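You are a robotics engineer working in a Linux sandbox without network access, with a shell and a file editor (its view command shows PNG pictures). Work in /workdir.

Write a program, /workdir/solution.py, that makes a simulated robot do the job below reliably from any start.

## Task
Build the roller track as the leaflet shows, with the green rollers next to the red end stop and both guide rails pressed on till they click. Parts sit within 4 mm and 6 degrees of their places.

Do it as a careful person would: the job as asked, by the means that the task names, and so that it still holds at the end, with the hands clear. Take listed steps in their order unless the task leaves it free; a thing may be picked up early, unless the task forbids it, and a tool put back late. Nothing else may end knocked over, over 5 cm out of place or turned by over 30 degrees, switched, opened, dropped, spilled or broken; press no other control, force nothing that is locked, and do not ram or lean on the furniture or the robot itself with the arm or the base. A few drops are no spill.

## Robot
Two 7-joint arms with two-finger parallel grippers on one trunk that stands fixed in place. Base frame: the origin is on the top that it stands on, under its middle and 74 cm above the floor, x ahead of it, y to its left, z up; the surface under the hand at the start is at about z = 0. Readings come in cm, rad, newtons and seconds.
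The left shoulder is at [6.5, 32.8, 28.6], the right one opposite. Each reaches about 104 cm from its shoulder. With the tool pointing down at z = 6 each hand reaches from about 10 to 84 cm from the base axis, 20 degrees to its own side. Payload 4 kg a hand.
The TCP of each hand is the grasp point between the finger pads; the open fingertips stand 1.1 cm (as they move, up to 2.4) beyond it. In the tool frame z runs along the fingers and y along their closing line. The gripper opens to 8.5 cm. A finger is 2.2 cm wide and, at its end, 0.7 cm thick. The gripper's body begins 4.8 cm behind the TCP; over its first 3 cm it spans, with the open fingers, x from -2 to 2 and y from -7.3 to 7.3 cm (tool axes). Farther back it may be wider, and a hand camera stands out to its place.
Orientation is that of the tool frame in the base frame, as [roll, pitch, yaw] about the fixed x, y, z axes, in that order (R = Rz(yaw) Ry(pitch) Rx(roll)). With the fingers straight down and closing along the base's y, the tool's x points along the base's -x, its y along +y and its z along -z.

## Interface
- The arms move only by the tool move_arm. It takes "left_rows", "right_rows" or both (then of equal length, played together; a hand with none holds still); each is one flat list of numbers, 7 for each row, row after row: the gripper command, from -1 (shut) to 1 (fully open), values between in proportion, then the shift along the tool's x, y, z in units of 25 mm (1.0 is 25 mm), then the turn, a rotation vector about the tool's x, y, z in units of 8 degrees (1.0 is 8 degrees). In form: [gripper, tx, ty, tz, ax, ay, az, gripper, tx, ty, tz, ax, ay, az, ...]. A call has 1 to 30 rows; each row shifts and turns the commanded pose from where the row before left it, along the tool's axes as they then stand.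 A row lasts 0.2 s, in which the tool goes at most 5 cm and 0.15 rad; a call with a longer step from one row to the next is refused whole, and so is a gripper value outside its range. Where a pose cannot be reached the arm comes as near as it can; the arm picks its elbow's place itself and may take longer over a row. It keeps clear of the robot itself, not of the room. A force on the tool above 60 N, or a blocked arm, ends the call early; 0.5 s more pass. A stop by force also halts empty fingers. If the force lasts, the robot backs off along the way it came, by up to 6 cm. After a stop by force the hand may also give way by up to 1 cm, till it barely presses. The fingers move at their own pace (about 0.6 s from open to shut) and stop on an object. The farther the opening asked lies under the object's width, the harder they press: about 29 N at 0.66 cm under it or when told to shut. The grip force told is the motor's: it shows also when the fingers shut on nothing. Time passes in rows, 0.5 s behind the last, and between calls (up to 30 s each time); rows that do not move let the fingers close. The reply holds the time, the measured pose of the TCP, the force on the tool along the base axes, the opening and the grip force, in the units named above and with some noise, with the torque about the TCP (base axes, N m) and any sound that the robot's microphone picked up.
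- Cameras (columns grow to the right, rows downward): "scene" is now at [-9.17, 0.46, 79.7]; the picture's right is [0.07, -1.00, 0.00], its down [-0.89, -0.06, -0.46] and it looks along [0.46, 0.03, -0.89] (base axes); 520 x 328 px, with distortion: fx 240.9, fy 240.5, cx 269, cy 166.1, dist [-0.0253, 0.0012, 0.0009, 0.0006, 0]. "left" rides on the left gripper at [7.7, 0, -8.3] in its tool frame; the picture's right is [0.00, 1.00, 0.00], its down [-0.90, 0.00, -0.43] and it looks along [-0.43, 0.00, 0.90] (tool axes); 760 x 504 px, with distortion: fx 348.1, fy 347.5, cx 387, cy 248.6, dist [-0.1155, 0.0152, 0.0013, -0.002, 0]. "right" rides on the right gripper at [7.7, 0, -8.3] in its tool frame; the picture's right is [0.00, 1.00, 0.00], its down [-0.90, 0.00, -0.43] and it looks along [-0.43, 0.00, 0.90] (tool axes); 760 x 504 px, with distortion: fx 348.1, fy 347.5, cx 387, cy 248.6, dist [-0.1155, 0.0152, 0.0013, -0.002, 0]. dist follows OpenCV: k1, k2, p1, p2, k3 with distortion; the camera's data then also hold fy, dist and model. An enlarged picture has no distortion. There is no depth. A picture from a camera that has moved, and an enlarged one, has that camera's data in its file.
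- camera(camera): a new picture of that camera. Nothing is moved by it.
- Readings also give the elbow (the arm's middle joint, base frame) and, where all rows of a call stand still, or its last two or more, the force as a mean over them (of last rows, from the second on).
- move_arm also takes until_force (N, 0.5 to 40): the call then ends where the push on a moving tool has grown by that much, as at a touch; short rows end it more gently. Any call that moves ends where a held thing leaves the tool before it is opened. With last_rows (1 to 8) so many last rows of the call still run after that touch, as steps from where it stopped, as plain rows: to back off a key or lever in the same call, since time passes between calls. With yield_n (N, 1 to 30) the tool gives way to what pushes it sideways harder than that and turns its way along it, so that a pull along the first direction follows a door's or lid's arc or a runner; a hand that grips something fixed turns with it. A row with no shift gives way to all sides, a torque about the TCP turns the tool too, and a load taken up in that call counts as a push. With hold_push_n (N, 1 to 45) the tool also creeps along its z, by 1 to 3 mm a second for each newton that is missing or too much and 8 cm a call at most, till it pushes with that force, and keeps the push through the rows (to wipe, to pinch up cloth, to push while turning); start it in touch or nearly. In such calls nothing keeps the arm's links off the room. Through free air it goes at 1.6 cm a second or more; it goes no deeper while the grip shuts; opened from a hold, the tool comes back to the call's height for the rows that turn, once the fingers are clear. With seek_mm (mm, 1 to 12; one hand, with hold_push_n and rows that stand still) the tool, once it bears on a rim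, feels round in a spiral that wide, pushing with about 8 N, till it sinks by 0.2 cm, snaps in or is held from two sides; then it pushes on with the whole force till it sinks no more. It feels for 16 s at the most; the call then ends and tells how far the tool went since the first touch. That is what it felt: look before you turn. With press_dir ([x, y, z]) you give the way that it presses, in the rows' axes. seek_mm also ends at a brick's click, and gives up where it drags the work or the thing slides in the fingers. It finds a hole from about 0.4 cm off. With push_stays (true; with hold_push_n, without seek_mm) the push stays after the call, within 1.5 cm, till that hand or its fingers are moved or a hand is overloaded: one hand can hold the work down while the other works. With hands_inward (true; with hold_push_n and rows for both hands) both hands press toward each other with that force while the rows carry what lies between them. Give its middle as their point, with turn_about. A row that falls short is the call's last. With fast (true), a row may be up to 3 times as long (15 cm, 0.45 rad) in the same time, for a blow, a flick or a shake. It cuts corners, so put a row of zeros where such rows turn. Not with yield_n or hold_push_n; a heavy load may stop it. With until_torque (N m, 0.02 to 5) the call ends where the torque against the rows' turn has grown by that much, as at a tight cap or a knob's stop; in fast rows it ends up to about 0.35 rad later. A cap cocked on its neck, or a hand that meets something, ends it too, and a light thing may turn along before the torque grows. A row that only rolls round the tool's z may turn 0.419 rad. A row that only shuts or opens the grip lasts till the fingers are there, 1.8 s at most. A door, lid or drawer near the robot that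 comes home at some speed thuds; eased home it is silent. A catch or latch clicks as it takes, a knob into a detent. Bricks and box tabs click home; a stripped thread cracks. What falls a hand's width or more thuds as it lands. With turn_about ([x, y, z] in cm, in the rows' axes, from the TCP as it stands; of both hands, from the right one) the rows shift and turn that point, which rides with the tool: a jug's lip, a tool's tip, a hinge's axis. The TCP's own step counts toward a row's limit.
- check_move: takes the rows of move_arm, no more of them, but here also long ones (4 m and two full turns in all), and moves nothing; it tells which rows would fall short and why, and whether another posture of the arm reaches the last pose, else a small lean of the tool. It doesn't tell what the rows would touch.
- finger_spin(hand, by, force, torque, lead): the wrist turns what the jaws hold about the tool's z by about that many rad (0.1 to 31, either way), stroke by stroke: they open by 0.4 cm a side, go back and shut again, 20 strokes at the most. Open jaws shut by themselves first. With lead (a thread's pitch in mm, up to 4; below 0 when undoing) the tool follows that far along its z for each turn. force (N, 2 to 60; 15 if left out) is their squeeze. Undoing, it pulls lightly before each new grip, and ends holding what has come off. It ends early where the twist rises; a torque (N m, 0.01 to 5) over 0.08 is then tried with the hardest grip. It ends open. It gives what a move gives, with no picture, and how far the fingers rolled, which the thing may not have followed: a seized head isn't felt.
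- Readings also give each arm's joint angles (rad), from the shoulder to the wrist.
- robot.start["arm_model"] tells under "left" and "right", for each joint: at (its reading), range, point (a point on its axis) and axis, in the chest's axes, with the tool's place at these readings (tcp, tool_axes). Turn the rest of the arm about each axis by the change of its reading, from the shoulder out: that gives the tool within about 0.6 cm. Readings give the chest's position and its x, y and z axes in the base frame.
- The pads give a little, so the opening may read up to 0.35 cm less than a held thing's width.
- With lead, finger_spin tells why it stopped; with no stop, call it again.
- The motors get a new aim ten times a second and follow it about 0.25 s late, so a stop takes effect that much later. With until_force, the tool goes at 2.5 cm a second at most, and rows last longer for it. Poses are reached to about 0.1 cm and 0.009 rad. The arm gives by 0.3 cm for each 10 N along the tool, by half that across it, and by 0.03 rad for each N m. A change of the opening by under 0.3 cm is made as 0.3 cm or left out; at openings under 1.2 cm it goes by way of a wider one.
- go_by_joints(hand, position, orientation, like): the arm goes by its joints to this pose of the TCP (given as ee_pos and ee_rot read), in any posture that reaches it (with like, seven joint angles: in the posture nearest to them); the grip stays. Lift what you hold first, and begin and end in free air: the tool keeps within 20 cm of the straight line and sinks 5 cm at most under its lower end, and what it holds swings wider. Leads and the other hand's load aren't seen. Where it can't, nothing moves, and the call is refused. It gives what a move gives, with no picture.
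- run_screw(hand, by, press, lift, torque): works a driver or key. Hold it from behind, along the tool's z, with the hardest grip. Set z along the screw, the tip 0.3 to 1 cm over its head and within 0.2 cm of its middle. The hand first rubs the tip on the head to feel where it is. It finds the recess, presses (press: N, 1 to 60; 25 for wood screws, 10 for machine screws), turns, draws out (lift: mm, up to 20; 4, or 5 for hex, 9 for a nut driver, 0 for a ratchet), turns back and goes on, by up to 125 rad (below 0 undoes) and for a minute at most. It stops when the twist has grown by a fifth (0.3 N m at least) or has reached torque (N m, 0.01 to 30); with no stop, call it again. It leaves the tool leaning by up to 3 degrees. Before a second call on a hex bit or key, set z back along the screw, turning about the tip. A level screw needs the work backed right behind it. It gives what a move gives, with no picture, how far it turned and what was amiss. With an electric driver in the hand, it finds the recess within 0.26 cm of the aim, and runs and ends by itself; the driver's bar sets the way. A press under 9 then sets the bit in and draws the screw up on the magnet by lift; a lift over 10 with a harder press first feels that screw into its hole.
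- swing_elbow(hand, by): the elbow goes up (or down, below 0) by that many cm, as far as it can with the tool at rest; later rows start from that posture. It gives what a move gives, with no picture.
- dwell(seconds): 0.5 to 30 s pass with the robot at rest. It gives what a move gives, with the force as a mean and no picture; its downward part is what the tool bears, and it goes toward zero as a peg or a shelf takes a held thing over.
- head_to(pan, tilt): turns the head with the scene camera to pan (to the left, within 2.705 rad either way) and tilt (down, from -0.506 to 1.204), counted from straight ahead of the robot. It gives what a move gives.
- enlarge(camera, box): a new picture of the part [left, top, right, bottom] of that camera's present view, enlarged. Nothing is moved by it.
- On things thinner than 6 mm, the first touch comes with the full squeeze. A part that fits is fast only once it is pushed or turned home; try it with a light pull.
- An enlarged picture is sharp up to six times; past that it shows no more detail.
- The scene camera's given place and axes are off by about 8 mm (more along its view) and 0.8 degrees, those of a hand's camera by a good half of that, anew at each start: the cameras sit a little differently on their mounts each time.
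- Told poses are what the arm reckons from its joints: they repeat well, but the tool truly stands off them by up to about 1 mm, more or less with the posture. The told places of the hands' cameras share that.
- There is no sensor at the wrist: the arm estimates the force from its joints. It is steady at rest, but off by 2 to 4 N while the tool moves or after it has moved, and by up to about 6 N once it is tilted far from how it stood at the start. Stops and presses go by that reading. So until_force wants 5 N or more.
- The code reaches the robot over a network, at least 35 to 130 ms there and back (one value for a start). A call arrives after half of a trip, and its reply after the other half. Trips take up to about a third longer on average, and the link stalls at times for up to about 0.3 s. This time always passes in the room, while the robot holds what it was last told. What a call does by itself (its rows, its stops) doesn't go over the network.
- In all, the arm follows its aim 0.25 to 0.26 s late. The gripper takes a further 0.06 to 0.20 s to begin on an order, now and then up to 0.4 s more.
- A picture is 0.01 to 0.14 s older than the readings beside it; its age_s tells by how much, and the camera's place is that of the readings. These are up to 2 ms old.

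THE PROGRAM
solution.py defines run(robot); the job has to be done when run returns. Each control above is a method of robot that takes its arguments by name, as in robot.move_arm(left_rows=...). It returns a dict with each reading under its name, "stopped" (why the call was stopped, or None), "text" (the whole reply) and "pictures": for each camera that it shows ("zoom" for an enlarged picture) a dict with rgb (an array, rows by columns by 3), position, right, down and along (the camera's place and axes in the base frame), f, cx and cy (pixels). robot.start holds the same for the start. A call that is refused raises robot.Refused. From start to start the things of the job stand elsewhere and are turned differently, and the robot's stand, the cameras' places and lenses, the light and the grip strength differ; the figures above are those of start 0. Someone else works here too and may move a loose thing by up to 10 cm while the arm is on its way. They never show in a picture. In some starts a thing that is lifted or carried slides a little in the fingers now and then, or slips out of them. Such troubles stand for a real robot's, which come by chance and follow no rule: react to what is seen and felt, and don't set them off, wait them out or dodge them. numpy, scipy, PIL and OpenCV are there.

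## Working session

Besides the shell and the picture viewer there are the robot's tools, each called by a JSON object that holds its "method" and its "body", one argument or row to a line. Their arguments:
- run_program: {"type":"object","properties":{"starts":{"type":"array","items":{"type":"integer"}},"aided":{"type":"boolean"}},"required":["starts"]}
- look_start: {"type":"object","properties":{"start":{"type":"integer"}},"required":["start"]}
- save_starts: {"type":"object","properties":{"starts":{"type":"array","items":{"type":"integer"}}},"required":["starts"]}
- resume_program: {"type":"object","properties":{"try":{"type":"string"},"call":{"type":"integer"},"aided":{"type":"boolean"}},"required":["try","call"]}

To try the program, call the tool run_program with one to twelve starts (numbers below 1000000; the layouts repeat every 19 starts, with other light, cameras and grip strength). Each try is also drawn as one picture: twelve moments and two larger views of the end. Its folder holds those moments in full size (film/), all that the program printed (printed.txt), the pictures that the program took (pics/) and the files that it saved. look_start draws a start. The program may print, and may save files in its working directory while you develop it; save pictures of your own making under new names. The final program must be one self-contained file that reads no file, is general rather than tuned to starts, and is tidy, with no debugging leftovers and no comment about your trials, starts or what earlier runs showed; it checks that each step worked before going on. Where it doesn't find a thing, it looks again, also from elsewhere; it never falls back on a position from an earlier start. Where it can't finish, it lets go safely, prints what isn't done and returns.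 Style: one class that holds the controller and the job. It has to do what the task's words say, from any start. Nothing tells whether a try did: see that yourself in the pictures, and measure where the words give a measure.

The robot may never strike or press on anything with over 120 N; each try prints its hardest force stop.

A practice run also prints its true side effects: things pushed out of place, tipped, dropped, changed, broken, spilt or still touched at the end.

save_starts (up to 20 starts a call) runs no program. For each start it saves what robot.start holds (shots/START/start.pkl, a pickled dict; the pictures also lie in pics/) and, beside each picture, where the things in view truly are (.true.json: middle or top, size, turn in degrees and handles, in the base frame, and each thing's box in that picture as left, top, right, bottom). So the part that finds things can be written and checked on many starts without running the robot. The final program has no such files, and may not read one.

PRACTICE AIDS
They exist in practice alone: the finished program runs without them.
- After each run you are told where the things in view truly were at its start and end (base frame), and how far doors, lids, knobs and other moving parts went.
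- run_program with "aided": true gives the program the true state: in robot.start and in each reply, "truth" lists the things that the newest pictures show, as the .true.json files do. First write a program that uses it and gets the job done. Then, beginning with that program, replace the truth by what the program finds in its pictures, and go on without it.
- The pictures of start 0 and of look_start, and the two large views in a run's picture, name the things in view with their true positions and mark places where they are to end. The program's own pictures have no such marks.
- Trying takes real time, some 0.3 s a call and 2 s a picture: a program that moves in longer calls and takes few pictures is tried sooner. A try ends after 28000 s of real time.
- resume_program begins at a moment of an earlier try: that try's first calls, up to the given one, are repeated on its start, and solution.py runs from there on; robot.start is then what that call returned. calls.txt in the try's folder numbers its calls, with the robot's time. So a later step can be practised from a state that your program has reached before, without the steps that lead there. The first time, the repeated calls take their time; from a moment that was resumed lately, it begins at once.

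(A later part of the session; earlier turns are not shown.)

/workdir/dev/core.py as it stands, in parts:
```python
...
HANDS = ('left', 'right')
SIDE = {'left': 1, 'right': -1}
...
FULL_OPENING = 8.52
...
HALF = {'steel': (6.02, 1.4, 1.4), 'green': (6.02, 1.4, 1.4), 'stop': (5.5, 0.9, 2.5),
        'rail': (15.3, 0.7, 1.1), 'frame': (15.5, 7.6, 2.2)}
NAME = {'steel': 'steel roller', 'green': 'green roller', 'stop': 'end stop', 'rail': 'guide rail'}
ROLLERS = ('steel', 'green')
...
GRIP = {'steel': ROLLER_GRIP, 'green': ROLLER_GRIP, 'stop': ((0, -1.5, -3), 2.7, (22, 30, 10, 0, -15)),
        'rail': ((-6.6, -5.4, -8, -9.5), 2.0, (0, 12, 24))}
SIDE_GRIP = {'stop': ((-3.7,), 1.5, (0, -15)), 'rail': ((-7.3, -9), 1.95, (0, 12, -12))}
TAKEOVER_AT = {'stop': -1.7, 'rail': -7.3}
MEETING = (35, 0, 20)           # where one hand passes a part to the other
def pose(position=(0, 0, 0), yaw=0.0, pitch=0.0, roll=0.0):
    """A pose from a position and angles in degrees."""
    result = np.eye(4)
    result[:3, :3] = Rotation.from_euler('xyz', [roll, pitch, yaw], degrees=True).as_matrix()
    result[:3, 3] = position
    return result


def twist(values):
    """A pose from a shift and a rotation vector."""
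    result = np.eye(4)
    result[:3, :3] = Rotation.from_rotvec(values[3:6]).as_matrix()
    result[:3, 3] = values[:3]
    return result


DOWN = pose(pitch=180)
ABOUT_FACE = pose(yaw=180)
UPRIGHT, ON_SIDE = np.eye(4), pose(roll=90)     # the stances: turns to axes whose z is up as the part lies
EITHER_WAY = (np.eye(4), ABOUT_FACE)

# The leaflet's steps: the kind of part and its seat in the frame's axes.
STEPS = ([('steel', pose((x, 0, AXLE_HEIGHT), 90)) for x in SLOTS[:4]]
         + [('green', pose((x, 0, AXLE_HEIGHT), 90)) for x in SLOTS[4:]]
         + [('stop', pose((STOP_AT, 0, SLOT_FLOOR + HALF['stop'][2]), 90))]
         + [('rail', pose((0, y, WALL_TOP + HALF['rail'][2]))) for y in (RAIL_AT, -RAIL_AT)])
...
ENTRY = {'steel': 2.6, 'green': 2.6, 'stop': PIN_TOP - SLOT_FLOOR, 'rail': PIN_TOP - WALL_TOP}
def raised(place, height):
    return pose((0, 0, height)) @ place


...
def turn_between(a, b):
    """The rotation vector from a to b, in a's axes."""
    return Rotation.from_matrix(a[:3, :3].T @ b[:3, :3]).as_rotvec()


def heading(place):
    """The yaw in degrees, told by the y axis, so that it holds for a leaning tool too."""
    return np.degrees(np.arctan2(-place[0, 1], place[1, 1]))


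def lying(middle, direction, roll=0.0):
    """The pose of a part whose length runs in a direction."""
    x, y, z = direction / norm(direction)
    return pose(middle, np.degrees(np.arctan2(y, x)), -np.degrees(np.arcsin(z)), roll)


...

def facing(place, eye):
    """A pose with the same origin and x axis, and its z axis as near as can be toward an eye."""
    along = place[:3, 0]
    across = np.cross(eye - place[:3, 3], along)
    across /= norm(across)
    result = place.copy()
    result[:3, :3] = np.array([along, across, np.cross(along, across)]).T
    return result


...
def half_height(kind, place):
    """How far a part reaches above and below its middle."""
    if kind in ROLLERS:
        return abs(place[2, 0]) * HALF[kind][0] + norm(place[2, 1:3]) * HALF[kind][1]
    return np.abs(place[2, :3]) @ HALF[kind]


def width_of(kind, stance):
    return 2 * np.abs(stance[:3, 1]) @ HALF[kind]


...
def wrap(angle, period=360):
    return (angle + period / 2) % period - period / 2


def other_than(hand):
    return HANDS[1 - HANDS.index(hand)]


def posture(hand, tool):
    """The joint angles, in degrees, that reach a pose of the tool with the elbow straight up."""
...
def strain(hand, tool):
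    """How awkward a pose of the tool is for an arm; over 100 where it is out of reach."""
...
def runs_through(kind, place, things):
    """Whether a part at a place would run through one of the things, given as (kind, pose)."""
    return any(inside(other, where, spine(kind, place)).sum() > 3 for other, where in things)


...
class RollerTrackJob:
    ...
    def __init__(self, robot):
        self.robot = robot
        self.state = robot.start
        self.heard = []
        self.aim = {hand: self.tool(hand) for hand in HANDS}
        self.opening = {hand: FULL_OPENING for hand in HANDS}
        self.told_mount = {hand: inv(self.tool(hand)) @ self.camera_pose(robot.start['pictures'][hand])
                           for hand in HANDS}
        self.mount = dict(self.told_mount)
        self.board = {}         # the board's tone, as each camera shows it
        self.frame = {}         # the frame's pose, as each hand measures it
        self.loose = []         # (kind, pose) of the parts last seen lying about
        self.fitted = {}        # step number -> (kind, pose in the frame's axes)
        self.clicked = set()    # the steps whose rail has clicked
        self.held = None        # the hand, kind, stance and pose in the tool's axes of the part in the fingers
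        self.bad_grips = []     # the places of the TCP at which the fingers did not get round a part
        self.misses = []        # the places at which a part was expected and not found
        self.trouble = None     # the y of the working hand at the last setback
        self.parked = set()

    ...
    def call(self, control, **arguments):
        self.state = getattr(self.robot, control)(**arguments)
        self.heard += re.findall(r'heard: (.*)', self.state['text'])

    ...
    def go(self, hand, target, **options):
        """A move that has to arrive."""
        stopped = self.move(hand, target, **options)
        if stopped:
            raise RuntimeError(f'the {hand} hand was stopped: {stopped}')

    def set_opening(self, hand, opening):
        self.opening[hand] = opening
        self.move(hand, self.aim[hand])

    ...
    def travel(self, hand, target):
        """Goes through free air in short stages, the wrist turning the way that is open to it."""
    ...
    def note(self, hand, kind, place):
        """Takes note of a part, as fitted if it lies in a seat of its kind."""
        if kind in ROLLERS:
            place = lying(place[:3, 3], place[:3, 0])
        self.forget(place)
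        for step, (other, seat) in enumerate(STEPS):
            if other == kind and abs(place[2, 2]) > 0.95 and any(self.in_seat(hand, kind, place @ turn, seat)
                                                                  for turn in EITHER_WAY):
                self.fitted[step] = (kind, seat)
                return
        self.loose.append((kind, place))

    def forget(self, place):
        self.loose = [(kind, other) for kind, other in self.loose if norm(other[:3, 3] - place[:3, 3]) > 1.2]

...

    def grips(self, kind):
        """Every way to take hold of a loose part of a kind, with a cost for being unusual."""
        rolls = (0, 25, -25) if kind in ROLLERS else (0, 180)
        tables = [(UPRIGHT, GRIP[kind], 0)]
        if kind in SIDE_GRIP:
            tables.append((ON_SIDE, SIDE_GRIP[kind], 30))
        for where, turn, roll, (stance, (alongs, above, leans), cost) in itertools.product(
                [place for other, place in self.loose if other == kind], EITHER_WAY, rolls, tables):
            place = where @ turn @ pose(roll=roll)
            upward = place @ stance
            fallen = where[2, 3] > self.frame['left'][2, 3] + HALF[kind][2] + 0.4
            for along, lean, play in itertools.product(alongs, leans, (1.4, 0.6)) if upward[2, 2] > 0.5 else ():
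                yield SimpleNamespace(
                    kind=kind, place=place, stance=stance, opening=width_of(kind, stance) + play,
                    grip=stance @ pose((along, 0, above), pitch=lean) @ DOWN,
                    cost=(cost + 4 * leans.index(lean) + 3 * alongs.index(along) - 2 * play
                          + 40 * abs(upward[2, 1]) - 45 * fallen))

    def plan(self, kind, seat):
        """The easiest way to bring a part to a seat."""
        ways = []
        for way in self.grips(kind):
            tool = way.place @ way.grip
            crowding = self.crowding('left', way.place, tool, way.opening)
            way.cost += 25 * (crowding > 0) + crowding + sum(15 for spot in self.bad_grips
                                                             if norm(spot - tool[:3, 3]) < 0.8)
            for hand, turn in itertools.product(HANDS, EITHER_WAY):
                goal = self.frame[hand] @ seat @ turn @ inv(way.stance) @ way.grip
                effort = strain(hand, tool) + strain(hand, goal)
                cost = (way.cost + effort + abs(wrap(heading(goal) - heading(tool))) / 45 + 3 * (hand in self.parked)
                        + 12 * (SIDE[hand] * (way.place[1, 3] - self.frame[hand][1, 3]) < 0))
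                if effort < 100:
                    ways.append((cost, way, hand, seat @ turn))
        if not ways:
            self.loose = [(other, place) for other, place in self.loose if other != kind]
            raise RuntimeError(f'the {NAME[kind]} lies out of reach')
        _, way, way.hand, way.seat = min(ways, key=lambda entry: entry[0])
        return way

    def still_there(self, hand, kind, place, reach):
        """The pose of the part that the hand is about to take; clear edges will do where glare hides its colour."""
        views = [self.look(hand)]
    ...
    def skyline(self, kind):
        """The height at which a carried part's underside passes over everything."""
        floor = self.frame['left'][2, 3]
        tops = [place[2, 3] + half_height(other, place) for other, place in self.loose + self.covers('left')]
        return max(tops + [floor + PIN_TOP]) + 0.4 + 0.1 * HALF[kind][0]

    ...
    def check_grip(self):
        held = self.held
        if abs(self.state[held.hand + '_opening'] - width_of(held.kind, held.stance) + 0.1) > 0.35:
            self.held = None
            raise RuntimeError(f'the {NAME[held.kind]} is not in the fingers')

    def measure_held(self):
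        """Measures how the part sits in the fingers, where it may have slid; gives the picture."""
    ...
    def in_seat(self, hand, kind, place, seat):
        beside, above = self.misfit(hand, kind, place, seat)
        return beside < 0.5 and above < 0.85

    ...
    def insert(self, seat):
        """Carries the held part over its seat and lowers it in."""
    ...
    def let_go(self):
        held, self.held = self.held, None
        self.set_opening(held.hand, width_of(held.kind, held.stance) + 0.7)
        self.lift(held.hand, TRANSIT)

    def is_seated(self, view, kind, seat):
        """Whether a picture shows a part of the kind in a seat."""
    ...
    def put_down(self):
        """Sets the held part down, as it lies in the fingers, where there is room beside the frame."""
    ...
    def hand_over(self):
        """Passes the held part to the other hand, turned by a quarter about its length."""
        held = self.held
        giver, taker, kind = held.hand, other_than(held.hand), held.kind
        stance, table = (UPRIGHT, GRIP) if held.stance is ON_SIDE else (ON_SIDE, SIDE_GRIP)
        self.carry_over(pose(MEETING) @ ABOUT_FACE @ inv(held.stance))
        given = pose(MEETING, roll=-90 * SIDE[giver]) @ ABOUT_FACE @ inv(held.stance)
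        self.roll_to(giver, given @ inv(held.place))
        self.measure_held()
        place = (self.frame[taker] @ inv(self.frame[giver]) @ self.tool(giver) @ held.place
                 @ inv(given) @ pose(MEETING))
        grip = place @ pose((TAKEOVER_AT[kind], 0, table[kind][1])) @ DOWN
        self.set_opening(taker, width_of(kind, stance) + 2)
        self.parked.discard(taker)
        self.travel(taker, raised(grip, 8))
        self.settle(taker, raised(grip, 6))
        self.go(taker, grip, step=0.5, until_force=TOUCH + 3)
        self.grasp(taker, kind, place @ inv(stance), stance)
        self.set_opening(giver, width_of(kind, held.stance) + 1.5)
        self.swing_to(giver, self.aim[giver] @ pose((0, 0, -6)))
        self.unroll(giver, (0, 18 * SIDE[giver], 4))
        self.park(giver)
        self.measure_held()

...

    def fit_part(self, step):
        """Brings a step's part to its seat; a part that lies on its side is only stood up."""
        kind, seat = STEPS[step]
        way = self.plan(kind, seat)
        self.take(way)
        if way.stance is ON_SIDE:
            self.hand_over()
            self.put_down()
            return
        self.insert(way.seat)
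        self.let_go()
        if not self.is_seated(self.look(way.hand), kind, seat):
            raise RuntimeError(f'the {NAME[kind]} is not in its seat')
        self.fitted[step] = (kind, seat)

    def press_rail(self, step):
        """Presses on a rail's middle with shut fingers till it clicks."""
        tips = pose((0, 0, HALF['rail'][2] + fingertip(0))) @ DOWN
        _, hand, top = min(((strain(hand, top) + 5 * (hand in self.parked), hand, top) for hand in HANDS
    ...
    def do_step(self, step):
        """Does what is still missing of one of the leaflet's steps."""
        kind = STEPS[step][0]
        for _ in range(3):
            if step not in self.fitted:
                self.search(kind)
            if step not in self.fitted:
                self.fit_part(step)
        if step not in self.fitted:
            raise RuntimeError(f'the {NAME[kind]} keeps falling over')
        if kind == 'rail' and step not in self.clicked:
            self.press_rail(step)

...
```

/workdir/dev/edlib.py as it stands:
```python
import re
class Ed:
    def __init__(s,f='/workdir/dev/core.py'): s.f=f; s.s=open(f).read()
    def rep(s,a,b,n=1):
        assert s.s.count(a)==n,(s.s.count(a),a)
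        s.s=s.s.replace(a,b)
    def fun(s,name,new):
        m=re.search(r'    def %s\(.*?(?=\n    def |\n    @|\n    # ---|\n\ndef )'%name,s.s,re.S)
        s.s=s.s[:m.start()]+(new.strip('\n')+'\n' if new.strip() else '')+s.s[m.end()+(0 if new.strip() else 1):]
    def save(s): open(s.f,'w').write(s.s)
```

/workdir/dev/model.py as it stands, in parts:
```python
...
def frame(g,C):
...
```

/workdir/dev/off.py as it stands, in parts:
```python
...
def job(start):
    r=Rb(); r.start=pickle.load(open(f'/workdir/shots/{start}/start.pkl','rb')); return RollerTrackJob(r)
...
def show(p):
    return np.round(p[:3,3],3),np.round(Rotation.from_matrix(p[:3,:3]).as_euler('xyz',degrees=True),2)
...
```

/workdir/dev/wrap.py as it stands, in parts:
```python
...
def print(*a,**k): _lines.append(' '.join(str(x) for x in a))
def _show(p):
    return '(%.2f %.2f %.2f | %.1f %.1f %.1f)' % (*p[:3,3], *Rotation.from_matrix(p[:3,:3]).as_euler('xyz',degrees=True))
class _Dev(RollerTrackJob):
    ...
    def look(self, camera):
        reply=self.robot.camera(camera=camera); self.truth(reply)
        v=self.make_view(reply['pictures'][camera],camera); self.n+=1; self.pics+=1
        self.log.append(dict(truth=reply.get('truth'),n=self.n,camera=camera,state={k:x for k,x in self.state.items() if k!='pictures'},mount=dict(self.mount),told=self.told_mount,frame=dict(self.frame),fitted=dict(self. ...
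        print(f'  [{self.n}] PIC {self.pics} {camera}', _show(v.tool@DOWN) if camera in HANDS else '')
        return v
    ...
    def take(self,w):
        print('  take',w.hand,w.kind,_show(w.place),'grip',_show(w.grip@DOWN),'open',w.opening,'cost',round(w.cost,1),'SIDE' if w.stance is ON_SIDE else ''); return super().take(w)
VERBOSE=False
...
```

```bash
cd /workdir/dev && python3 - <<'E'
from edlib import *
e=Ed()
e.rep('''TAKEOVER_AT =''','''# Places and leans that reach farther, but only serve to move a part to a better spot.
FAR_GRIPS = {'stop': ((0, 22), (2, 22), (0, 36), (2, 36)), 'rail': ((-6.6, 24), (-6.6, 36))}
TAKEOVER_AT =''')
e.rep('''UPRIGHT, ON_SIDE = np.eye(4), pose(roll=90)     # the stances: turns to axes whose z is up as the part lies
EITHER_WAY = (np.eye(4), ABOUT_FACE)
''','''EITHER_WAY = (np.eye(4), ABOUT_FACE)
# The stances: turns to axes whose z is up as the part lies. Each hand can stand a part up from one side.
UPRIGHT = np.eye(4)
ON_SIDE = {hand: pose(roll=90 * SIDE[hand]) for hand in HANDS}
''')
e.rep('''def facing(place, eye):''','''def toppled_from(foot, place):
    """A block's pose with z toward its top, which is above or, on its side, away from where its foot was."""
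    away = (place[:3, 3] - foot) * [1, 1, 0]
    return place if place[:3, 2] @ (away + [0, 0, 2 * norm(away) + 0.01]) > 0 else place @ pose(roll=180)


def facing(place, eye):''')
e.rep('''        self.bad_grips = []  ''','''        self.foot = np.zeros(3)     # where the underside of the part last held was
        self.bad_grips = []  ''')
e.rep('''        if kind in ROLLERS:
            place = lying(place[:3, 3], place[:3, 0])
        self.forget(place)
''','''        place = lying(place[:3, 3], place[:3, 0]) if kind in ROLLERS else toppled_from(self.foot, place)
        self.forget(place)
''')
e.rep('''if other == kind and abs(place[2, 2]) > 0.95 and any(self.in_seat(hand, kind, place @ turn, seat)
                                                                  for turn in EITHER_WAY):''','''if other == kind and place[2, 2] > 0.95 and any(self.in_seat(hand, kind, place @ turn, seat)
                                                            for turn in EITHER_WAY):''')
e.fun('grips','''
    def grips(self, kind):
        """Every way to take hold of a loose part of a kind, with a cost for being unusual."""
        rolls, stances = ((0, 25, -25), [UPRIGHT]) if kind in ROLLERS else ((0,), [UPRIGHT, *ON_SIDE.values()])
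        for where, turn, roll, stance in itertools.product(
                [place for other, place in self.loose if other == kind], EITHER_WAY, rolls, stances):
            place = where @ turn @ pose(roll=roll)
            upward = place @ stance
            if upward[2, 2] < 0.5:
                continue
            fallen = where[2, 3] > self.frame['left'][2, 3] + HALF[kind][2] + 0.4
            cost = 30 * (stance is not UPRIGHT) + 40 * abs(upward[2, 1]) - 45 * fallen
            alongs, above, leans = (GRIP if stance is UPRIGHT else SIDE_GRIP)[kind]
            choices = [(along, lean, False, 4 * leans.index(lean) + 3 * alongs.index(along))
                       for along in alongs for lean in leans]
            choices += [(along, lean, True, lean / 4) for along, lean in FAR_GRIPS.get(kind, ())]
            for (along, lean, far, rank), play in itertools.product(choices, (1.4, 0.6)):
                yield SimpleNamespace(kind=kind, place=place, stance=stance, opening=width_of(kind, stance) + play,
                                      grip=stance @ pose((along, 0, above), pitch=lean) @ DOWN, far=far,
                                      cost=cost + rank - 2 * play)
''')
e.fun('plan','''
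    def plan(self, kind, seat):
        """The easiest way to bring a part to a seat; a way with no seat only moves the part to a better spot."""
        ways = []
        for way in self.grips(kind):
            tool = way.place @ way.grip
            crowding = self.crowding('left', way.place, tool, way.opening)
            way.cost += 25 * (crowding > 0) + crowding + sum(15 for spot in self.bad_grips
                                                             if norm(spot - tool[:3, 3]) < 0.8)
            for hand in [hand for hand in HANDS if strain(hand, tool) < 100]:
                cost = (way.cost + strain(hand, tool) + 3 * (hand in self.parked)
                        + 12 * (SIDE[hand] * (way.place[1, 3] - self.frame[hand][1, 3]) < 0))
                ways.append((cost + 24, way, hand, None))
                for turn in () if way.far or way.stance is ON_SIDE[other_than(hand)] else EITHER_WAY:
                    goal = self.frame[hand] @ seat @ turn @ inv(way.stance) @ way.grip
                    swing = abs(wrap(heading(goal) - heading(tool)))
                    ways.append((cost + strain(hand, goal) + swing / 45, way, hand, seat @ turn))
        if not ways:
            self.loose = [(other, place) for other, place in self.loose if other != kind]
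            raise RuntimeError(f'the {NAME[kind]} lies out of reach')
        _, way, way.hand, way.seat = min(ways, key=lambda entry: entry[0])
        return way
''')
e.rep('''            raise RuntimeError(f'the {NAME[held.kind]} is not in the fingers')
''','''            raise RuntimeError(f'the {NAME[held.kind]} is not in the fingers')
        self.foot = (self.tool(held.hand) @ held.place @ pose((0, 0, -HALF[held.kind][2])))[:3, 3]
''')
e.rep('''(UPRIGHT, GRIP) if held.stance is ON_SIDE else (ON_SIDE, SIDE_GRIP)''','''(ON_SIDE[taker], SIDE_GRIP) if held.stance is UPRIGHT else (UPRIGHT, GRIP)''')
e.fun('fit_part','''
    def fit_part(self, step):
        """Brings a step's part to its seat; a part that lies badly is only moved to a better spot, or stood up."""
        kind, seat = STEPS[step]
        way = self.plan(kind, seat)
        self.take(way)
        if way.seat is None:
            self.put_down()
        elif way.stance is not UPRIGHT:
            self.hand_over()
            self.put_down()
        else:
            self.insert(way.seat)
            self.let_go()
            if not self.is_seated(self.look(way.hand), kind, seat):
                raise RuntimeError(f'the {NAME[kind]} is not in its seat')
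            self.fitted[step] = (kind, seat)
''')
e.rep('''keeps falling over''','''keeps lying badly''')
e.save()
E
sed -i "s/'SIDE' if w.stance is ON_SIDE else ''/'' if w.stance is UPRIGHT else 'SIDE','ASIDE' if w.seat is None else ''/" wrap.py
cat > t51.py <<'E'
import sys
from off import *
from multiprocessing import Pool
J=job(0); J.frame={h:pose((32.5,15,1.2)) for h in HANDS}; J.parked=set(HANDS)
def cell(a):
    kind,roll,x,y=a
    n=0; rel=0
    for yaw in range(0,360 if roll else 180,15):
        p=pose((x,y,0),yaw,0,roll); p[2,3]=1.2+half_height(kind,p)
        if runs_through(kind,p,[('frame',J.frame['left'])]): continue
        J.loose=[(kind,p)]
        seat=[s for k,s in STEPS if k==kind][-1]
        try:
            w=J.plan(kind,seat); rel+=getattr(w,'seat',1) is None
        except RuntimeError: n+=1
    return n,rel
if __name__=='__main__':
    xs=(42,32,26,23,20,17,14); ys=(48,44,40,36,32,28,0,-10)
    with Pool(2) as P:
        for kind,roll in (('stop',0),('stop',90)):
            r=np.array(P.map(cell,[(kind,roll,x,y) for x in xs for y in ys])).reshape(len(xs),len(ys),2)
            print(kind,roll,' y',ys)
            for x,row in zip(xs,r): print('%3d'%x,' '.join('%2s'%(n or '.') for n,_ in row),'  |  ',' '.join('%2s'%(n or '.') for _,n in row))
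E
time OMP_NUM_THREADS=1 timeout 560 python3 t51.py
```

```text
stop 0  y (48, 44, 40, 36, 32, 28, 0, -10)
 42  .  .  .  .  .  .  .  .   |    .  .  .  .  .  .  .  .
 32  .  .  .  .  .  .  .  .   |    .  .  .  .  .  .  .  .
 26  .  .  .  .  .  .  .  .   |    .  .  .  .  .  .  .  .
 23  .  .  .  .  .  .  .  .   |    .  1  .  .  .  .  .  .
 20  1  1  2  1  .  .  .  .   |    .  1  .  .  .  .  .  .
 17  2  3  2  .  .  .  .  .   |    1  .  .  .  .  .  .  .
 14  4  4  2  .  .  .  .  .   |    .  .  .  .  .  .  .  .
stop 90  y (48, 44, 40, 36, 32, 28, 0, -10)
 42  .  .  .  .  .  .  .  .   |    5  5  5  4  3 10  2  1
 32  .  .  .  .  .  .  .  .   |    5  8  9  8  6  5  .  .
 26  .  .  .  .  .  .  .  .   |   10 12 11  9  7  6  .  .
 23  .  .  .  .  .  .  .  .   |   12 14 12 11  6  8  .  1
 20  2  2  4  2  .  .  .  .   |   11 12 11 12  4 10  .  2
 17  6  6  4  .  .  .  .  .   |    9 11 13 14  1  6  .  1
 14  8  8  4  .  .  .  .  .   |    9 12 13 14  2  3  1  2
real	1m6.775s
user	1m44.432s
sys	0m0.239s
```

```bash
cd /workdir/dev && python3 - <<'E'
from edlib import *
e=Ed()
e.rep("((0, 22), (2, 22), (0, 36), (2, 36))","((0, 22), (2, 22), (0, 34), (2, 34), (2, 46))")
e.rep("(-6.6, 36))","(-6.6, 34))")
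e.save()
E
OMP_NUM_THREADS=1 timeout 560 python3 t51.py
cat > t52.py <<'E'
from off import *
J=job(0); J.frame={h:pose((32.5,15,1.2)) for h in HANDS}; J.parked=set(HANDS)
J.foot=np.array([26.5,35,3])
p=pose((23.1,37.1,2.1),77,0,90); J.note('left','stop',p); print(show(J.loose[0][1]), J.loose[0][1][:3,2])
w=J.plan('stop',STEPS[6][1]); print(w.hand,w.far,w.seat is None,show(w.grip@DOWN),show(w.place@w.grip@DOWN),posture(w.hand,w.place@w.grip).round())
E
python3 t52.py
```

```text
stop 0  y (48, 44, 40, 36, 32, 28, 0, -10)
 42  .  .  .  .  .  .  .  .   |    .  .  .  .  .  .  .  .
 32  .  .  .  .  .  .  .  .   |    .  .  .  .  .  .  .  .
 26  .  .  .  .  .  .  .  .   |    .  .  .  .  .  .  .  .
 23  .  .  .  .  .  .  .  .   |    .  1  .  .  .  .  .  .
 20  1  1  1  1  .  .  .  .   |    .  1  1  .  .  .  .  .
 17  1  3  2  .  .  .  .  .   |    2  .  .  .  .  .  .  .
 14  3  4  2  .  .  .  .  .   |    1  .  .  .  .  .  .  .
stop 90  y (48, 44, 40, 36, 32, 28, 0, -10)
 42  .  .  .  .  .  .  .  .   |    5  5  5  4  3 10  2  1
 32  .  .  .  .  .  .  .  .   |    5  8  9  8  6  5  .  .
 26  .  .  .  .  .  .  .  .   |   10 12 11  9  7  6  .  .
 23  .  .  .  .  .  .  .  .   |   12 14 12 11  6  8  .  1
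 20  2  2  2  2  .  .  .  .   |   11 12 13 12  4 10  .  2
 17  4  6  4  .  .  .  .  .   |   11 11 13 14  1  6  .  1
 14  6  8  4  .  .  .  .  .   |   11 12 13 14  2  3  1  2
(array([23.1, 37.1,  2.1]), array([-90.,   0.,  77.])) [-9.74370065e-01  2.24951054e-01 -1.77975831e-16]
right True True (array([0. , 1.5, 0. ]), array([-90.,   0., -22.])) (array([23.1, 37.1,  3.6]), array([   0.,   22., -103.])) [76. 57.  0. 70. -0. 31.  1.]
```

```bash
cd /workdir/dev && cat > t53.py <<'E'
from off import *
cands=[(a,l) for a in (-3.7,-2,0,2,3.7) for l in (-30,-22,-15,0,22,28,34,40,46)]
cases=[(x,y,yaw) for x in (17,18.5,20,21.5,23,26) for y in (26,29,32,35,38,41,44) for yaw in range(0,180,10)]
ok=np.zeros((len(cases),len(cands)),bool)
for i,(x,y,yaw) in enumerate(cases):
    for j,(a,l) in enumerate(cands):
        for t in (0,180):
            tool=pose((x,y,2.1),yaw+t)@pose((a,0,1.5),pitch=l)@DOWN
            ok[i,j]|=any(strain(h,tool)<100 for h in HANDS)
have=ok[:,[cands.index(c) for c in ((-3.7,0),(-3.7,-15))]].any(1); print('base',(~have).sum(),'of',len(cases))
cur=have|ok[:,[cands.index(c) for c in FAR_GRIPS['stop']]].any(1); print('now',(~cur).sum(),[cases[i] for i in np.where(~cur)[0]])
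for _ in range(5):
    g=(ok&~have[:,None]).sum(0); j=g.argmax(); have|=ok[:,j]; print(cands[j],(~have).sum(),[(cands[k],g[k]) for k in np.argsort(-g)[1:5]])
E
python3 t53.py
```

```text
base 72 of 756
now 27 [(17, 38, 0), (17, 38, 160), (17, 38, 170), (17, 41, 0), (17, 41, 10), (17, 41, 160), (17, 41, 170), (17, 44, 0), (17, 44, 150), (17, 44, 160), (17, 44, 170), (18.5, 38, 0), (18.5, 38, 160), (18.5, 38, 170), (18.5, 41, 0), (18.5, 41, 150), (18.5, 41, 160), (18.5, 41, 170), (18.5, 44, 150), (18.5, 44, 160), (18.5, 44, 170), (20, 38, 160), (20, 38, 170), (20, 41, 150), (20, 41, 160), (20, 44, 150), (21.5, 41, 150)]
(-3.7, -30) 4 [((-2, -30), np.int64(62)), ((-3.7, -22), np.int64(53)), ((0, -30), np.int64(50)), ((3.7, 22), np.int64(39))]
(-3.7, 22) 0 [((-3.7, 22), np.int64(4)), ((-2, 22), np.int64(4)), ((-2, 28), np.int64(4)), ((2, 0), np.int64(4))]
(-3.7, -30) 0 [((-3.7, -22), np.int64(0)), ((-3.7, -15), np.int64(0)), ((-3.7, 0), np.int64(0)), ((-3.7, 22), np.int64(0))]
(-3.7, -30) 0 [((-3.7, -22), np.int64(0)), ((-3.7, -15), np.int64(0)), ((-3.7, 0), np.int64(0)), ((-3.7, 22), np.int64(0))]
(-3.7, -30) 0 [((-3.7, -22), np.int64(0)), ((-3.7, -15), np.int64(0)), ((-3.7, 0), np.int64(0)), ((-3.7, 22), np.int64(0))]
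```

```bash
cd /workdir/dev && python3 - <<'E'
from edlib import *
e=Ed()
e.rep("((0, 22), (2, 22), (0, 34), (2, 34), (2, 46))","((0, 22), (2, 22), (0, 34), (-3.7, 22), (-3.7, -30))")
e.rep("True, lean / 4)","True, abs(lean) / 4)")
e.save()
E
OMP_NUM_THREADS=1 timeout 560 python3 t51.py
cat > drop3.py <<'E'

N_DROPS=4
class _Drop(_Dev):
    """drops the end stop several times: at its place (toppling it), or on the way"""
    count=0
    def attempt(self, action, *a, tries=8): return super().attempt(action,*a,tries=tries+N_DROPS)
    def insert(self, seat):
        held=self.held; hand,kind=held.hand,held.kind
        if kind!='stop' or self.count>=N_DROPS: return super().insert(seat)
        self.count+=1
        rng=np.random.default_rng(self.count+10*int(abs(self.robot.start['pictures']['scene']['position'][0])*1000))
        place=self.frame[hand]@seat
        goal=raised(place,max(ENTRY[kind]+1.7,self.skyline(kind)-place[2,3]+HALF[kind][2]))@inv(held.place)
        start=self.aim[hand]
        op=2*(width_of(held.kind,held.stance)+0.4)/FULL_OPENING-1
        if self.count==1:
            # toward the left base, with a tilt, so that it topples there
            spot=pose((rng.uniform(21,25),self.frame[hand][1,3]+rng.uniform(20,24),6.0),rng.uniform(70,110),0,0)
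            now=self.tool(hand)@held.place
            if spot[:3,0]@now[:3,0]<0: spot=spot@ABOUT_FACE
            spot=spot@pose(roll=25*np.sign(spot[0,1]))
            try:
                self.travel(hand,raised(spot,4)@inv(held.place)); self.go(hand,spot@inv(held.place))
            except Exception as e: print('  no spot',e)
            self.check_grip(); self.set_opening(hand,4.5); share=0
        else:
            share=rng.uniform(0.1,1)
            def at(f):
                p=start@twist(np.r_[0,0,0,f*turn_between(start,goal)]); p[:3,3]=start[:3,3]+f*(goal[:3,3]-start[:3,3]); return p
            L=norm(goal[:3,3]-start[:3,3]); v=1.7
            f0=max(share-5*v/L,0)
            if f0>0: self.travel(hand,at(f0))
            a=self.aim[hand]; step=inv(a)@at(f0+v/L)
            rv=Rotation.from_matrix(step[:3,:3]).as_rotvec()
            rows=[[-1 if r<2 else op,*(step[:3,3]/2.5),*(rv/np.radians(8))] for r in range(6)]
            self.call('move_arm',**{hand+'_rows':np.ravel(rows).tolist()})
            self.opening[hand]=width_of(held.kind,held.stance)+0.4
        self.aim[hand]=self.tool(hand); self.held=None
        print('  DROP',kind,'share %.2f'%share,_show(self.tool(hand)@DOWN),'foot',self.foot.round(1))
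        raise RuntimeError('forced '+kind)
    def look(self,camera):
        if self.held or self.count: self.seen_truth[:]=[k for k in self.seen_truth if 'stop' not in k[0]]+[k for k in self.seen_truth if 'stop' in k[0]][-1:]
        return super().look(camera)
_CLS=_Drop
E
cd .. && cat dev/core.py dev/wrap.py dev/drop3.py > solution.py && python3 -c "import solution"
```

```text
stop 0  y (48, 44, 40, 36, 32, 28, 0, -10)
 42  .  .  .  .  .  .  .  .   |    .  .  .  .  .  .  .  .
 32  .  .  .  .  .  .  .  .   |    .  .  .  .  .  .  .  .
 26  .  .  .  .  .  .  .  .   |    .  .  .  .  .  .  .  .
 23  .  .  .  .  .  .  .  .   |    .  1  .  .  .  .  .  .
 20  .  .  .  .  .  .  .  .   |    1  2  2  1  .  .  .  .
 17  .  .  .  .  .  .  .  .   |    3  3  2  .  .  .  .  .
 14  .  1  .  .  .  .  .  .   |    4  3  2  .  .  .  .  .
stop 90  y (48, 44, 40, 36, 32, 28, 0, -10)
 42  .  .  .  .  .  .  .  .   |    5  5  5  4  3 10  2  1
 32  .  .  .  .  .  .  .  .   |    5  8  9  8  6  5  .  .
 26  .  .  .  .  .  .  .  .   |   10 12 11  9  7  6  .  .
 23  .  .  .  .  .  .  .  .   |   12 14 12 11  6  8  .  1
 20  .  .  .  .  .  .  .  .   |   13 14 15 14  4 10  .  2
 17  .  .  .  .  .  .  .  .   |   15 17 17 14  1  6  .  1
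 14  .  2  .  .  .  .  .  .   |   17 18 17 14  2  3  1  2
```

{"method": "run_program", "body": {
  "starts": [107,101,103,108,109,104],
  "aided": true
}}

```text
start 107: the program ran to its end; ended at 1937 s after 572 calls; force stops 0; side effects: none; picture: runs/039_start107/film.png
truly, at the start (base frame, cm): steel roller middle [32.5, 35.0, 2.6], turned 0.0 degrees; steel roller middle [44.5, 35.0, 2.6], turned 0.0 degrees; steel roller middle [32.5, -29.5, 2.6], turned 0.0 degrees; steel roller middle [44.5, -29.5, 2.6], turned 0.0 degrees; green brake roller middle [38.5, 35.0, 2.6], turned 0.0 degrees; green brake roller middle [38.5, -29.5, 2.6], turned 0.0 degrees; end stop middle [26.5, 35.0, 3.7], turned 0.0 degrees; guide rail middle [33.5, -14.5, 2.3], turned 0.0 degrees; guide rail middle [33.5, -18.9, 2.3], turned 0.0 degrees; brown work board middle [32.5, 5.0, 0.9], turned -90.0 degrees; leaflet middle [59.9, 8.0, 13.3], turned -90.0 degrees; track frame middle [32.5, 15.0, 4.1], turned 0.0 degrees; bundle of card pads middle [60.6, 57.0, 1.4], turned -87.0 degrees
truly, at the end (base frame, cm): steel roller middle [34.6, 14.9, 4.6], turned 0.0 degrees; steel roller middle [30.2, 14.9, 4.6], turned 0.0 degrees; steel roller middle [25.8, 14.9, 4.6], turned 0.0 degrees; steel roller middle [21.5, 14.9, 4.6], turned 0.0 degrees; green brake roller middle [39.0, 14.9, 4.6], turned 0.0 degrees; green brake roller middle [43.5, 14.8, 4.6], turned 0.0 degrees; end stop middle [49.4, 13.0, 3.9], turned -180.0 degrees; guide rail middle [33.5, -14.5, 2.3], turned 0.0 degrees; guide rail middle [33.5, -18.9, 2.3], turned 0.0 degrees; orange t-shirt middle [59.7, -34.8, 4.0], its own corners (two of the hem, then the upper outer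 ends) [[55.3, -35.4, 0.6], [59.8, -35.5, 0.5], [65.2, -42.5, 0.5], [58.4, -23.7, 0.5]], the middle of its top edge [64.4, -33.2, 0.6], 19% lying open; white clothes tub middle [59.9, -34.0, 3.8], turned -90.0 degrees; bundle of card pads middle [60.6, 57.0, 1.4], turned -87.0 degrees; track frame middle [32.5, 14.9, 4.1], turned 0.0 degrees; leaflet middle [59.9, 8.0, 13.3], turned -90.0 degrees
Setback: the right hand was stopped: stopped in row 2 (right hand): the held thing left the tool; the commande
Setback: the steel roller is not in the fingers
Setback: forced stop
Setback: forced stop
Setback: the end stop is not where it was
Setback: no loose end stop is clearly to be seen
Setback: the end stop is not where it was
Setback: no loose end stop is clearly to be seen
Giving up: no loose end stop is to be found
Not done: end stop of step 7, guide rail of step 8, guide rail of step 9
calls 571 pics 158 t 1936.7 cpu 5583 maxelb 40.19

start 101: the program ran to its end; ended at 671 s after 417 calls; force stops 0; side effects: none; picture: runs/039_start101/film.png
truly, at the start (base frame, cm): steel roller middle [32.5, 35.0, 2.6], turned 0.0 degrees; steel roller middle [44.5, 35.0, 2.6], turned 0.0 degrees; steel roller middle [32.5, -29.5, 2.6], turned 0.0 degrees; steel roller middle [44.5, -29.5, 2.6], turned 0.0 degrees; green brake roller middle [38.5, 32.4, 2.6], turned 3.0 degrees; green brake roller middle [38.5, -29.5, 2.6], turned 0.0 degrees; end stop middle [26.5, 35.0, 3.7], turned 0.0 degrees; guide rail middle [33.5, -14.5, 2.3], turned 0.0 degrees; guide rail middle [33.5, -18.9, 2.3], turned 0.0 degrees; brown work board middle [32.5, 5.0, 0.9], turned -90.0 degrees; leaflet middle [59.9, 8.0, 13.3], turned -90.0 degrees; track frame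 middle [32.5, 15.0, 4.1], turned 0.0 degrees; bundle of card pads middle [60.6, 57.0, 1.4], turned -87.0 degrees
truly, at the end (base frame, cm): steel roller middle [34.6, 14.9, 4.6], turned 0.0 degrees; steel roller middle [30.3, 14.9, 4.6], turned 0.0 degrees; steel roller middle [25.8, 15.0, 4.6], turned 0.0 degrees; steel roller middle [21.5, 15.0, 4.6], turned 0.0 degrees; green brake roller middle [39.1, 14.9, 4.6], turned 0.0 degrees; green brake roller middle [43.5, 14.9, 4.6], turned 0.0 degrees; end stop middle [46.8, 14.9, 6.7], turned 0.0 degrees; guide rail middle [32.5, 21.8, 6.7], turned 0.0 degrees; guide rail middle [32.5, 8.0, 6.7], turned 0.0 degrees; orange t-shirt middle [60.1, -30.0, 4.0], its own corners (two of the hem, then the upper outer ends) [[55.7, -30.5, 0.6], [60.2, -30.8, 0.5], [65.4, -37.9, 0.5], [59.1, -19.0, 0.5]], the middle of its top edge [64.8, -28.6, 0.6], 19% lying open; bundle of card pads middle [60.6, 57.0, 1.4], turned -87.0 degrees; white clothes tub middle [60.3, -29.3, 3.8], turned -92.0 degrees; track frame middle [32.5, 14.9, 4.1], turned 0.0 degrees; leaflet middle [59.9, 8.0, 13.3], turned -90.0 degrees
Setback: forced stop
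Setback: row 1 steps farther than a row can; nothing moved
Setback: forced stop
Setback: forced stop
The roller track is built.
calls 415 pics 104 t 671.0 cpu 98 maxelb 35.81

start 103: the program ran to its end; ended at 1118 s after 629 calls; force stops 0; side effects: none; picture: runs/039_start103/film.png
truly, at the start (base frame, cm): steel roller middle [32.5, 30.0, 2.6], turned 0.0 degrees; steel roller middle [44.5, 30.0, 2.6], turned 0.0 degrees; steel roller middle [32.5, -34.5, 2.6], turned 0.0 degrees; steel roller middle [44.5, -34.5, 2.6], turned 0.0 degrees; green brake roller middle [38.5, 30.0, 2.6], turned 0.0 degrees; green brake roller middle [38.5, -34.5, 2.6], turned 0.0 degrees; end stop middle [26.5, 30.0, 3.7], turned 0.0 degrees; guide rail middle [33.5, -19.5, 2.3], turned 0.0 degrees; guide rail middle [33.5, -23.9, 2.3], turned 0.0 degrees; leaflet middle [59.9, 3.0, 13.3], turned -90.0 degrees; brown work board middle [32.5, 0.0, 0.9], turned -90.0 degrees; track frame middle [32.5, 10.0, 4.1], turned 0.0 degrees; bundle of card pads middle [60.6, 52.0, 1.4], turned -87.0 degrees; orange t-shirt middle [59.7, -39.8, 4.0], its own corners (two of the hem, then the upper outer ends) [[55.3, -40.4, 0.6], [59.8, -40.5, 0.5], [65.2, -47.5, 0.5], [58.4, -28.7, 0.5]], the middle of its top edge [64.4, -38.2, 0.6], 19% lying open; white clothes tub middle [59.9, -39.0, 3.8], turned -90.0 degrees
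truly, at the end (base frame, cm): steel roller middle [30.2, 9.9, 4.6], turned 0.0 degrees; steel roller middle [25.8, 9.9, 4.6], turned 0.0 degrees; steel roller middle [34.6, 9.8, 4.6], turned 0.0 degrees; steel roller middle [21.5, 9.9, 4.6], turned 0.0 degrees; green brake roller middle [43.4, 10.0, 4.6], turned 0.0 degrees; green brake roller middle [39.0, 10.0, 4.6], turned 0.0 degrees; end stop middle [46.8, 10.0, 6.7], turned 0.0 degrees; guide rail middle [32.5, 3.1, 6.7], turned 0.0 degrees; guide rail middle [32.4, 16.9, 6.7], turned 0.0 degrees; orange t-shirt middle [59.7, -39.8, 4.0], its own corners (two of the hem, then the upper outer ends) [[55.3, -40.4, 0.6], [59.8, -40.5, 0.5], [65.2, -47.5, 0.5], [58.4, -28.7, 0.5]], the middle of its top edge [64.4, -38.2, 0.6], 19% lying open; white clothes tub middle [59.9, -39.0, 3.8], turned -90.0 degrees; bundle of card pads middle [60.6, 52.0, 1.4], turned -87.0 degrees; track frame middle [32.4, 10.0, 4.1], turned 0.0 degrees
Setback: forced stop
Setback: forced stop
Setback: forced stop
Setback: forced stop
Setback: the guide rail does not go into its seat
The roller track is built.
calls 629 pics 145 t 1117.6 cpu 581 maxelb 35.81

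start 108: the program ran to its end; ended at 1029 s after 507 calls; force stops 0; side effects: none; picture: runs/039_start108/film.png
truly, at the start (base frame, cm): steel roller middle [32.5, 35.0, 2.6], turned 0.0 degrees; steel roller middle [44.5, 35.0, 2.6], turned 0.0 degrees; steel roller middle [32.5, -29.5, 2.6], turned 0.0 degrees; steel roller middle [44.5, -29.5, 2.6], turned 0.0 degrees; green brake roller middle [38.5, 35.0, 2.6], turned 0.0 degrees; green brake roller middle [38.5, -29.5, 2.6], turned 0.0 degrees; end stop middle [26.5, 35.0, 3.7], turned 0.0 degrees; guide rail middle [33.5, -14.5, 2.3], turned 0.0 degrees; guide rail middle [33.5, -18.9, 2.3], turned 0.0 degrees; brown work board middle [32.5, 5.0, 0.9], turned -90.0 degrees; track frame middle [32.5, 15.0, 4.1], turned 0.0 degrees; leaflet middle [59.9, 8.0, 13.3], turned -90.0 degrees; bundle of card pads middle [60.6, 57.0, 1.4], turned -87.0 degrees
truly, at the end (base frame, cm): steel roller middle [34.6, 15.0, 4.6], turned 0.0 degrees; steel roller middle [30.3, 14.9, 4.6], turned 0.0 degrees; steel roller middle [25.8, 15.0, 4.6], turned 0.0 degrees; steel roller middle [21.4, 14.9, 4.6], turned 0.0 degrees; green brake roller middle [39.1, 14.9, 4.6], turned 0.0 degrees; green brake roller middle [43.4, 14.9, 4.6], turned 0.0 degrees; end stop middle [39.5, 3.5, 2.1], turned 73.0 degrees; guide rail middle [33.5, -14.5, 2.3], turned 0.0 degrees; guide rail middle [33.5, -18.9, 2.3], turned 0.0 degrees; orange t-shirt middle [59.7, -34.7, 4.0], its own corners (two of the hem, then the upper outer ends) [[55.3, -35.4, 0.6], [59.8, -35.5, 0.5], [65.2, -42.5, 0.5], [58.4, -23.7, 0.5]], the middle of its top edge [64.4, -33.2, 0.6], 19% lying open; white clothes tub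 middle [59.9, -34.0, 3.8], turned -90.0 degrees; bundle of card pads middle [60.6, 57.0, 1.4], turned -87.0 degrees; track frame middle [32.5, 14.9, 4.1], turned 0.0 degrees; leaflet middle [59.9, 8.0, 13.3], turned -90.0 degrees
Setback: forced stop
Setback: forced stop
Setback: forced stop
Setback: the fingers do not get round the end stop
Setback: the fingers do not get round the end stop
Setback: the fingers do not get round the end stop
Setback: the fingers do not get round the end stop
Setback: the fingers do not get round the end stop
Setback: the fingers do not get round the end stop
Setback: the fingers do not get round the end stop
Setback: the fingers do not get round the end stop
Setback: the fingers do not get round the end stop
Giving up: it has been tried too often
Not done: end stop of step 7, guide rail of step 8, guide rail of step 9
calls 506 pics 112 t 1028.6 cpu 288 maxelb 47.3

start 109: the program ran to its end; ended at 848 s after 493 calls; force stops 0; side effects: none; picture: runs/039_start109/film.png
truly, at the start (base frame, cm): steel roller middle [32.5, 35.0, 2.6], turned 0.0 degrees; steel roller middle [44.5, 35.0, 2.6], turned 0.0 degrees; steel roller middle [32.5, -29.5, 2.6], turned 0.0 degrees; steel roller middle [44.5, -29.5, 2.6], turned 0.0 degrees; green brake roller middle [38.5, 35.0, 2.6], turned 0.0 degrees; green brake roller middle [38.5, -29.5, 2.6], turned 0.0 degrees; end stop middle [26.5, 35.0, 3.7], turned 0.0 degrees; guide rail middle [33.5, -14.5, 2.3], turned 0.0 degrees; guide rail middle [33.5, -18.9, 2.3], turned 0.0 degrees; brown work board middle [32.5, 5.0, 0.9], turned -90.0 degrees; leaflet middle [59.9, 8.0, 13.3], turned -90.0 degrees; bundle of card pads middle [60.6, 57.0, 1.4], turned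 -87.0 degrees; track frame middle [32.5, 15.0, 4.1], turned 0.0 degrees
truly, at the end (base frame, cm): steel roller middle [34.6, 14.9, 4.6], turned 0.0 degrees; steel roller middle [30.3, 15.0, 4.6], turned 0.0 degrees; steel roller middle [25.9, 14.9, 4.6], turned 0.0 degrees; steel roller middle [21.4, 14.9, 4.6], turned 0.0 degrees; green brake roller middle [39.0, 14.9, 4.6], turned 0.0 degrees; green brake roller middle [43.4, 14.9, 4.6], turned 0.0 degrees; end stop middle [46.7, 14.9, 6.7], turned 0.0 degrees; guide rail middle [32.5, 21.8, 6.7], turned 0.0 degrees; guide rail middle [32.5, 8.0, 6.7], turned 0.0 degrees; orange t-shirt middle [59.7, -34.8, 4.0], its own corners (two of the hem, then the upper outer ends) [[55.3, -35.4, 0.6], [59.8, -35.5, 0.5], [65.2, -42.5, 0.5], [58.4, -23.7, 0.5]], the middle of its top edge [64.4, -33.2, 0.6], 19% lying open; white clothes tub middle [59.9, -34.0, 3.8], turned -90.0 degrees; bundle of card pads middle [60.6, 57.0, 1.4], turned -87.0 degrees; track frame middle [32.5, 14.9, 4.1], turned 0.0 degrees; leaflet middle [59.9, 8.0, 13.3], turned -90.0 degrees
Setback: forced stop
Setback: the end stop is not where it was
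Setback: row 1 steps farther than a row can; nothing moved
Setback: forced stop
Setback: forced stop
The roller track is built.
calls 491 pics 116 t 848.2 cpu 139 maxelb 55.41

start 104: the program ran to its end; ended at 336 s after 231 calls; force stops 0; side effects: none; picture: runs/039_start104/film.png
truly, at the start (base frame, cm): steel roller middle [32.5, 35.0, 2.6], turned 0.0 degrees; steel roller middle [44.5, 35.0, 2.6], turned 0.0 degrees; steel roller middle [32.5, -29.5, 2.6], turned 0.0 degrees; steel roller middle [44.5, -29.5, 2.6], turned 0.0 degrees; green brake roller middle [38.5, 35.0, 2.6], turned 0.0 degrees; green brake roller middle [38.5, -29.5, 2.6], turned 0.0 degrees; end stop middle [26.5, 35.0, 3.7], turned 0.0 degrees; guide rail middle [33.5, -14.5, 2.3], turned 0.0 degrees; guide rail middle [33.5, -18.9, 2.3], turned 0.0 degrees; leaflet middle [59.9, 8.0, 13.3], turned -90.0 degrees; brown work board middle [32.5, 5.0, 0.9], turned -90.0 degrees; bundle of card pads middle [60.6, 57.0, 1.4], turned -87.0 degrees; track frame middle [32.5, 15.0, 4.1], turned 0.0 degrees; orange t-shirt middle [59.7, -34.8, 4.0], its own corners (two of the hem, then the upper outer ends) [[55.3, -35.4, 0.6], [59.8, -35.5, 0.5], [65.2, -42.5, 0.5], [58.4, -23.7, 0.5]], the middle of its top edge [64.4, -33.2, 0.6], 19% lying open; white clothes tub middle [59.9, -34.0, 3.8], turned -90.0 degrees
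truly, at the end (base frame, cm): steel roller middle [34.6, 14.9, 4.6], turned 0.0 degrees; steel roller middle [30.2, 14.8, 4.6], turned 0.0 degrees; steel roller middle [25.8, 15.0, 4.6], turned 0.0 degrees; steel roller middle [21.5, 14.9, 4.6], turned 0.0 degrees; green brake roller middle [39.1, 14.9, 4.6], turned 0.0 degrees; green brake roller middle [43.5, 14.8, 4.6], turned 0.0 degrees; end stop middle [19.8, 34.3, 2.1], turned 23.0 degrees; guide rail middle [33.5, -14.5, 2.3], turned 0.0 degrees; guide rail middle [33.5, -18.9, 2.3], turned 0.0 degrees; track frame middle [32.5, 14.9, 4.1], turned 0.0 degrees; brown work board middle [32.5, 5.0, 0.9], turned -90.0 degrees; bundle of card pads middle [60.6, 57.0, 1.4], turned -87.0 degrees; leaflet middle [59.9, 8.0, 13.3], turned -90.0 degrees
ach
Setback: the right hand was stopped: out of reach
Setback: the right hand was stopped: out of reach
Setback: the right hand was stopped: out of reach
Setback: the right hand was stopped: out of reach
Setback: the right hand was stopped: out of reach
Setback: the right hand was stopped: out of reach
Setback: the right hand was stopped: out of reach
Giving up: it has been tried too often
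Setback: the right hand was stopped: out of reach
Setback: the right hand was stopped: out of reach
Setback: the right hand was stopped: out of reach
Setback: the right hand was stopped: out of reach
Setback: the right hand was stopped: out of reach
Setback: the right hand was stopped: out of reach
Setback: the right hand was stopped: out of reach
Giving up: it has been tried too often
Not done: end stop of step 7, guide rail of step 8, guide rail of step 9
calls 230 pics 61 t 335.7 cpu 43 maxelb 35.82
```

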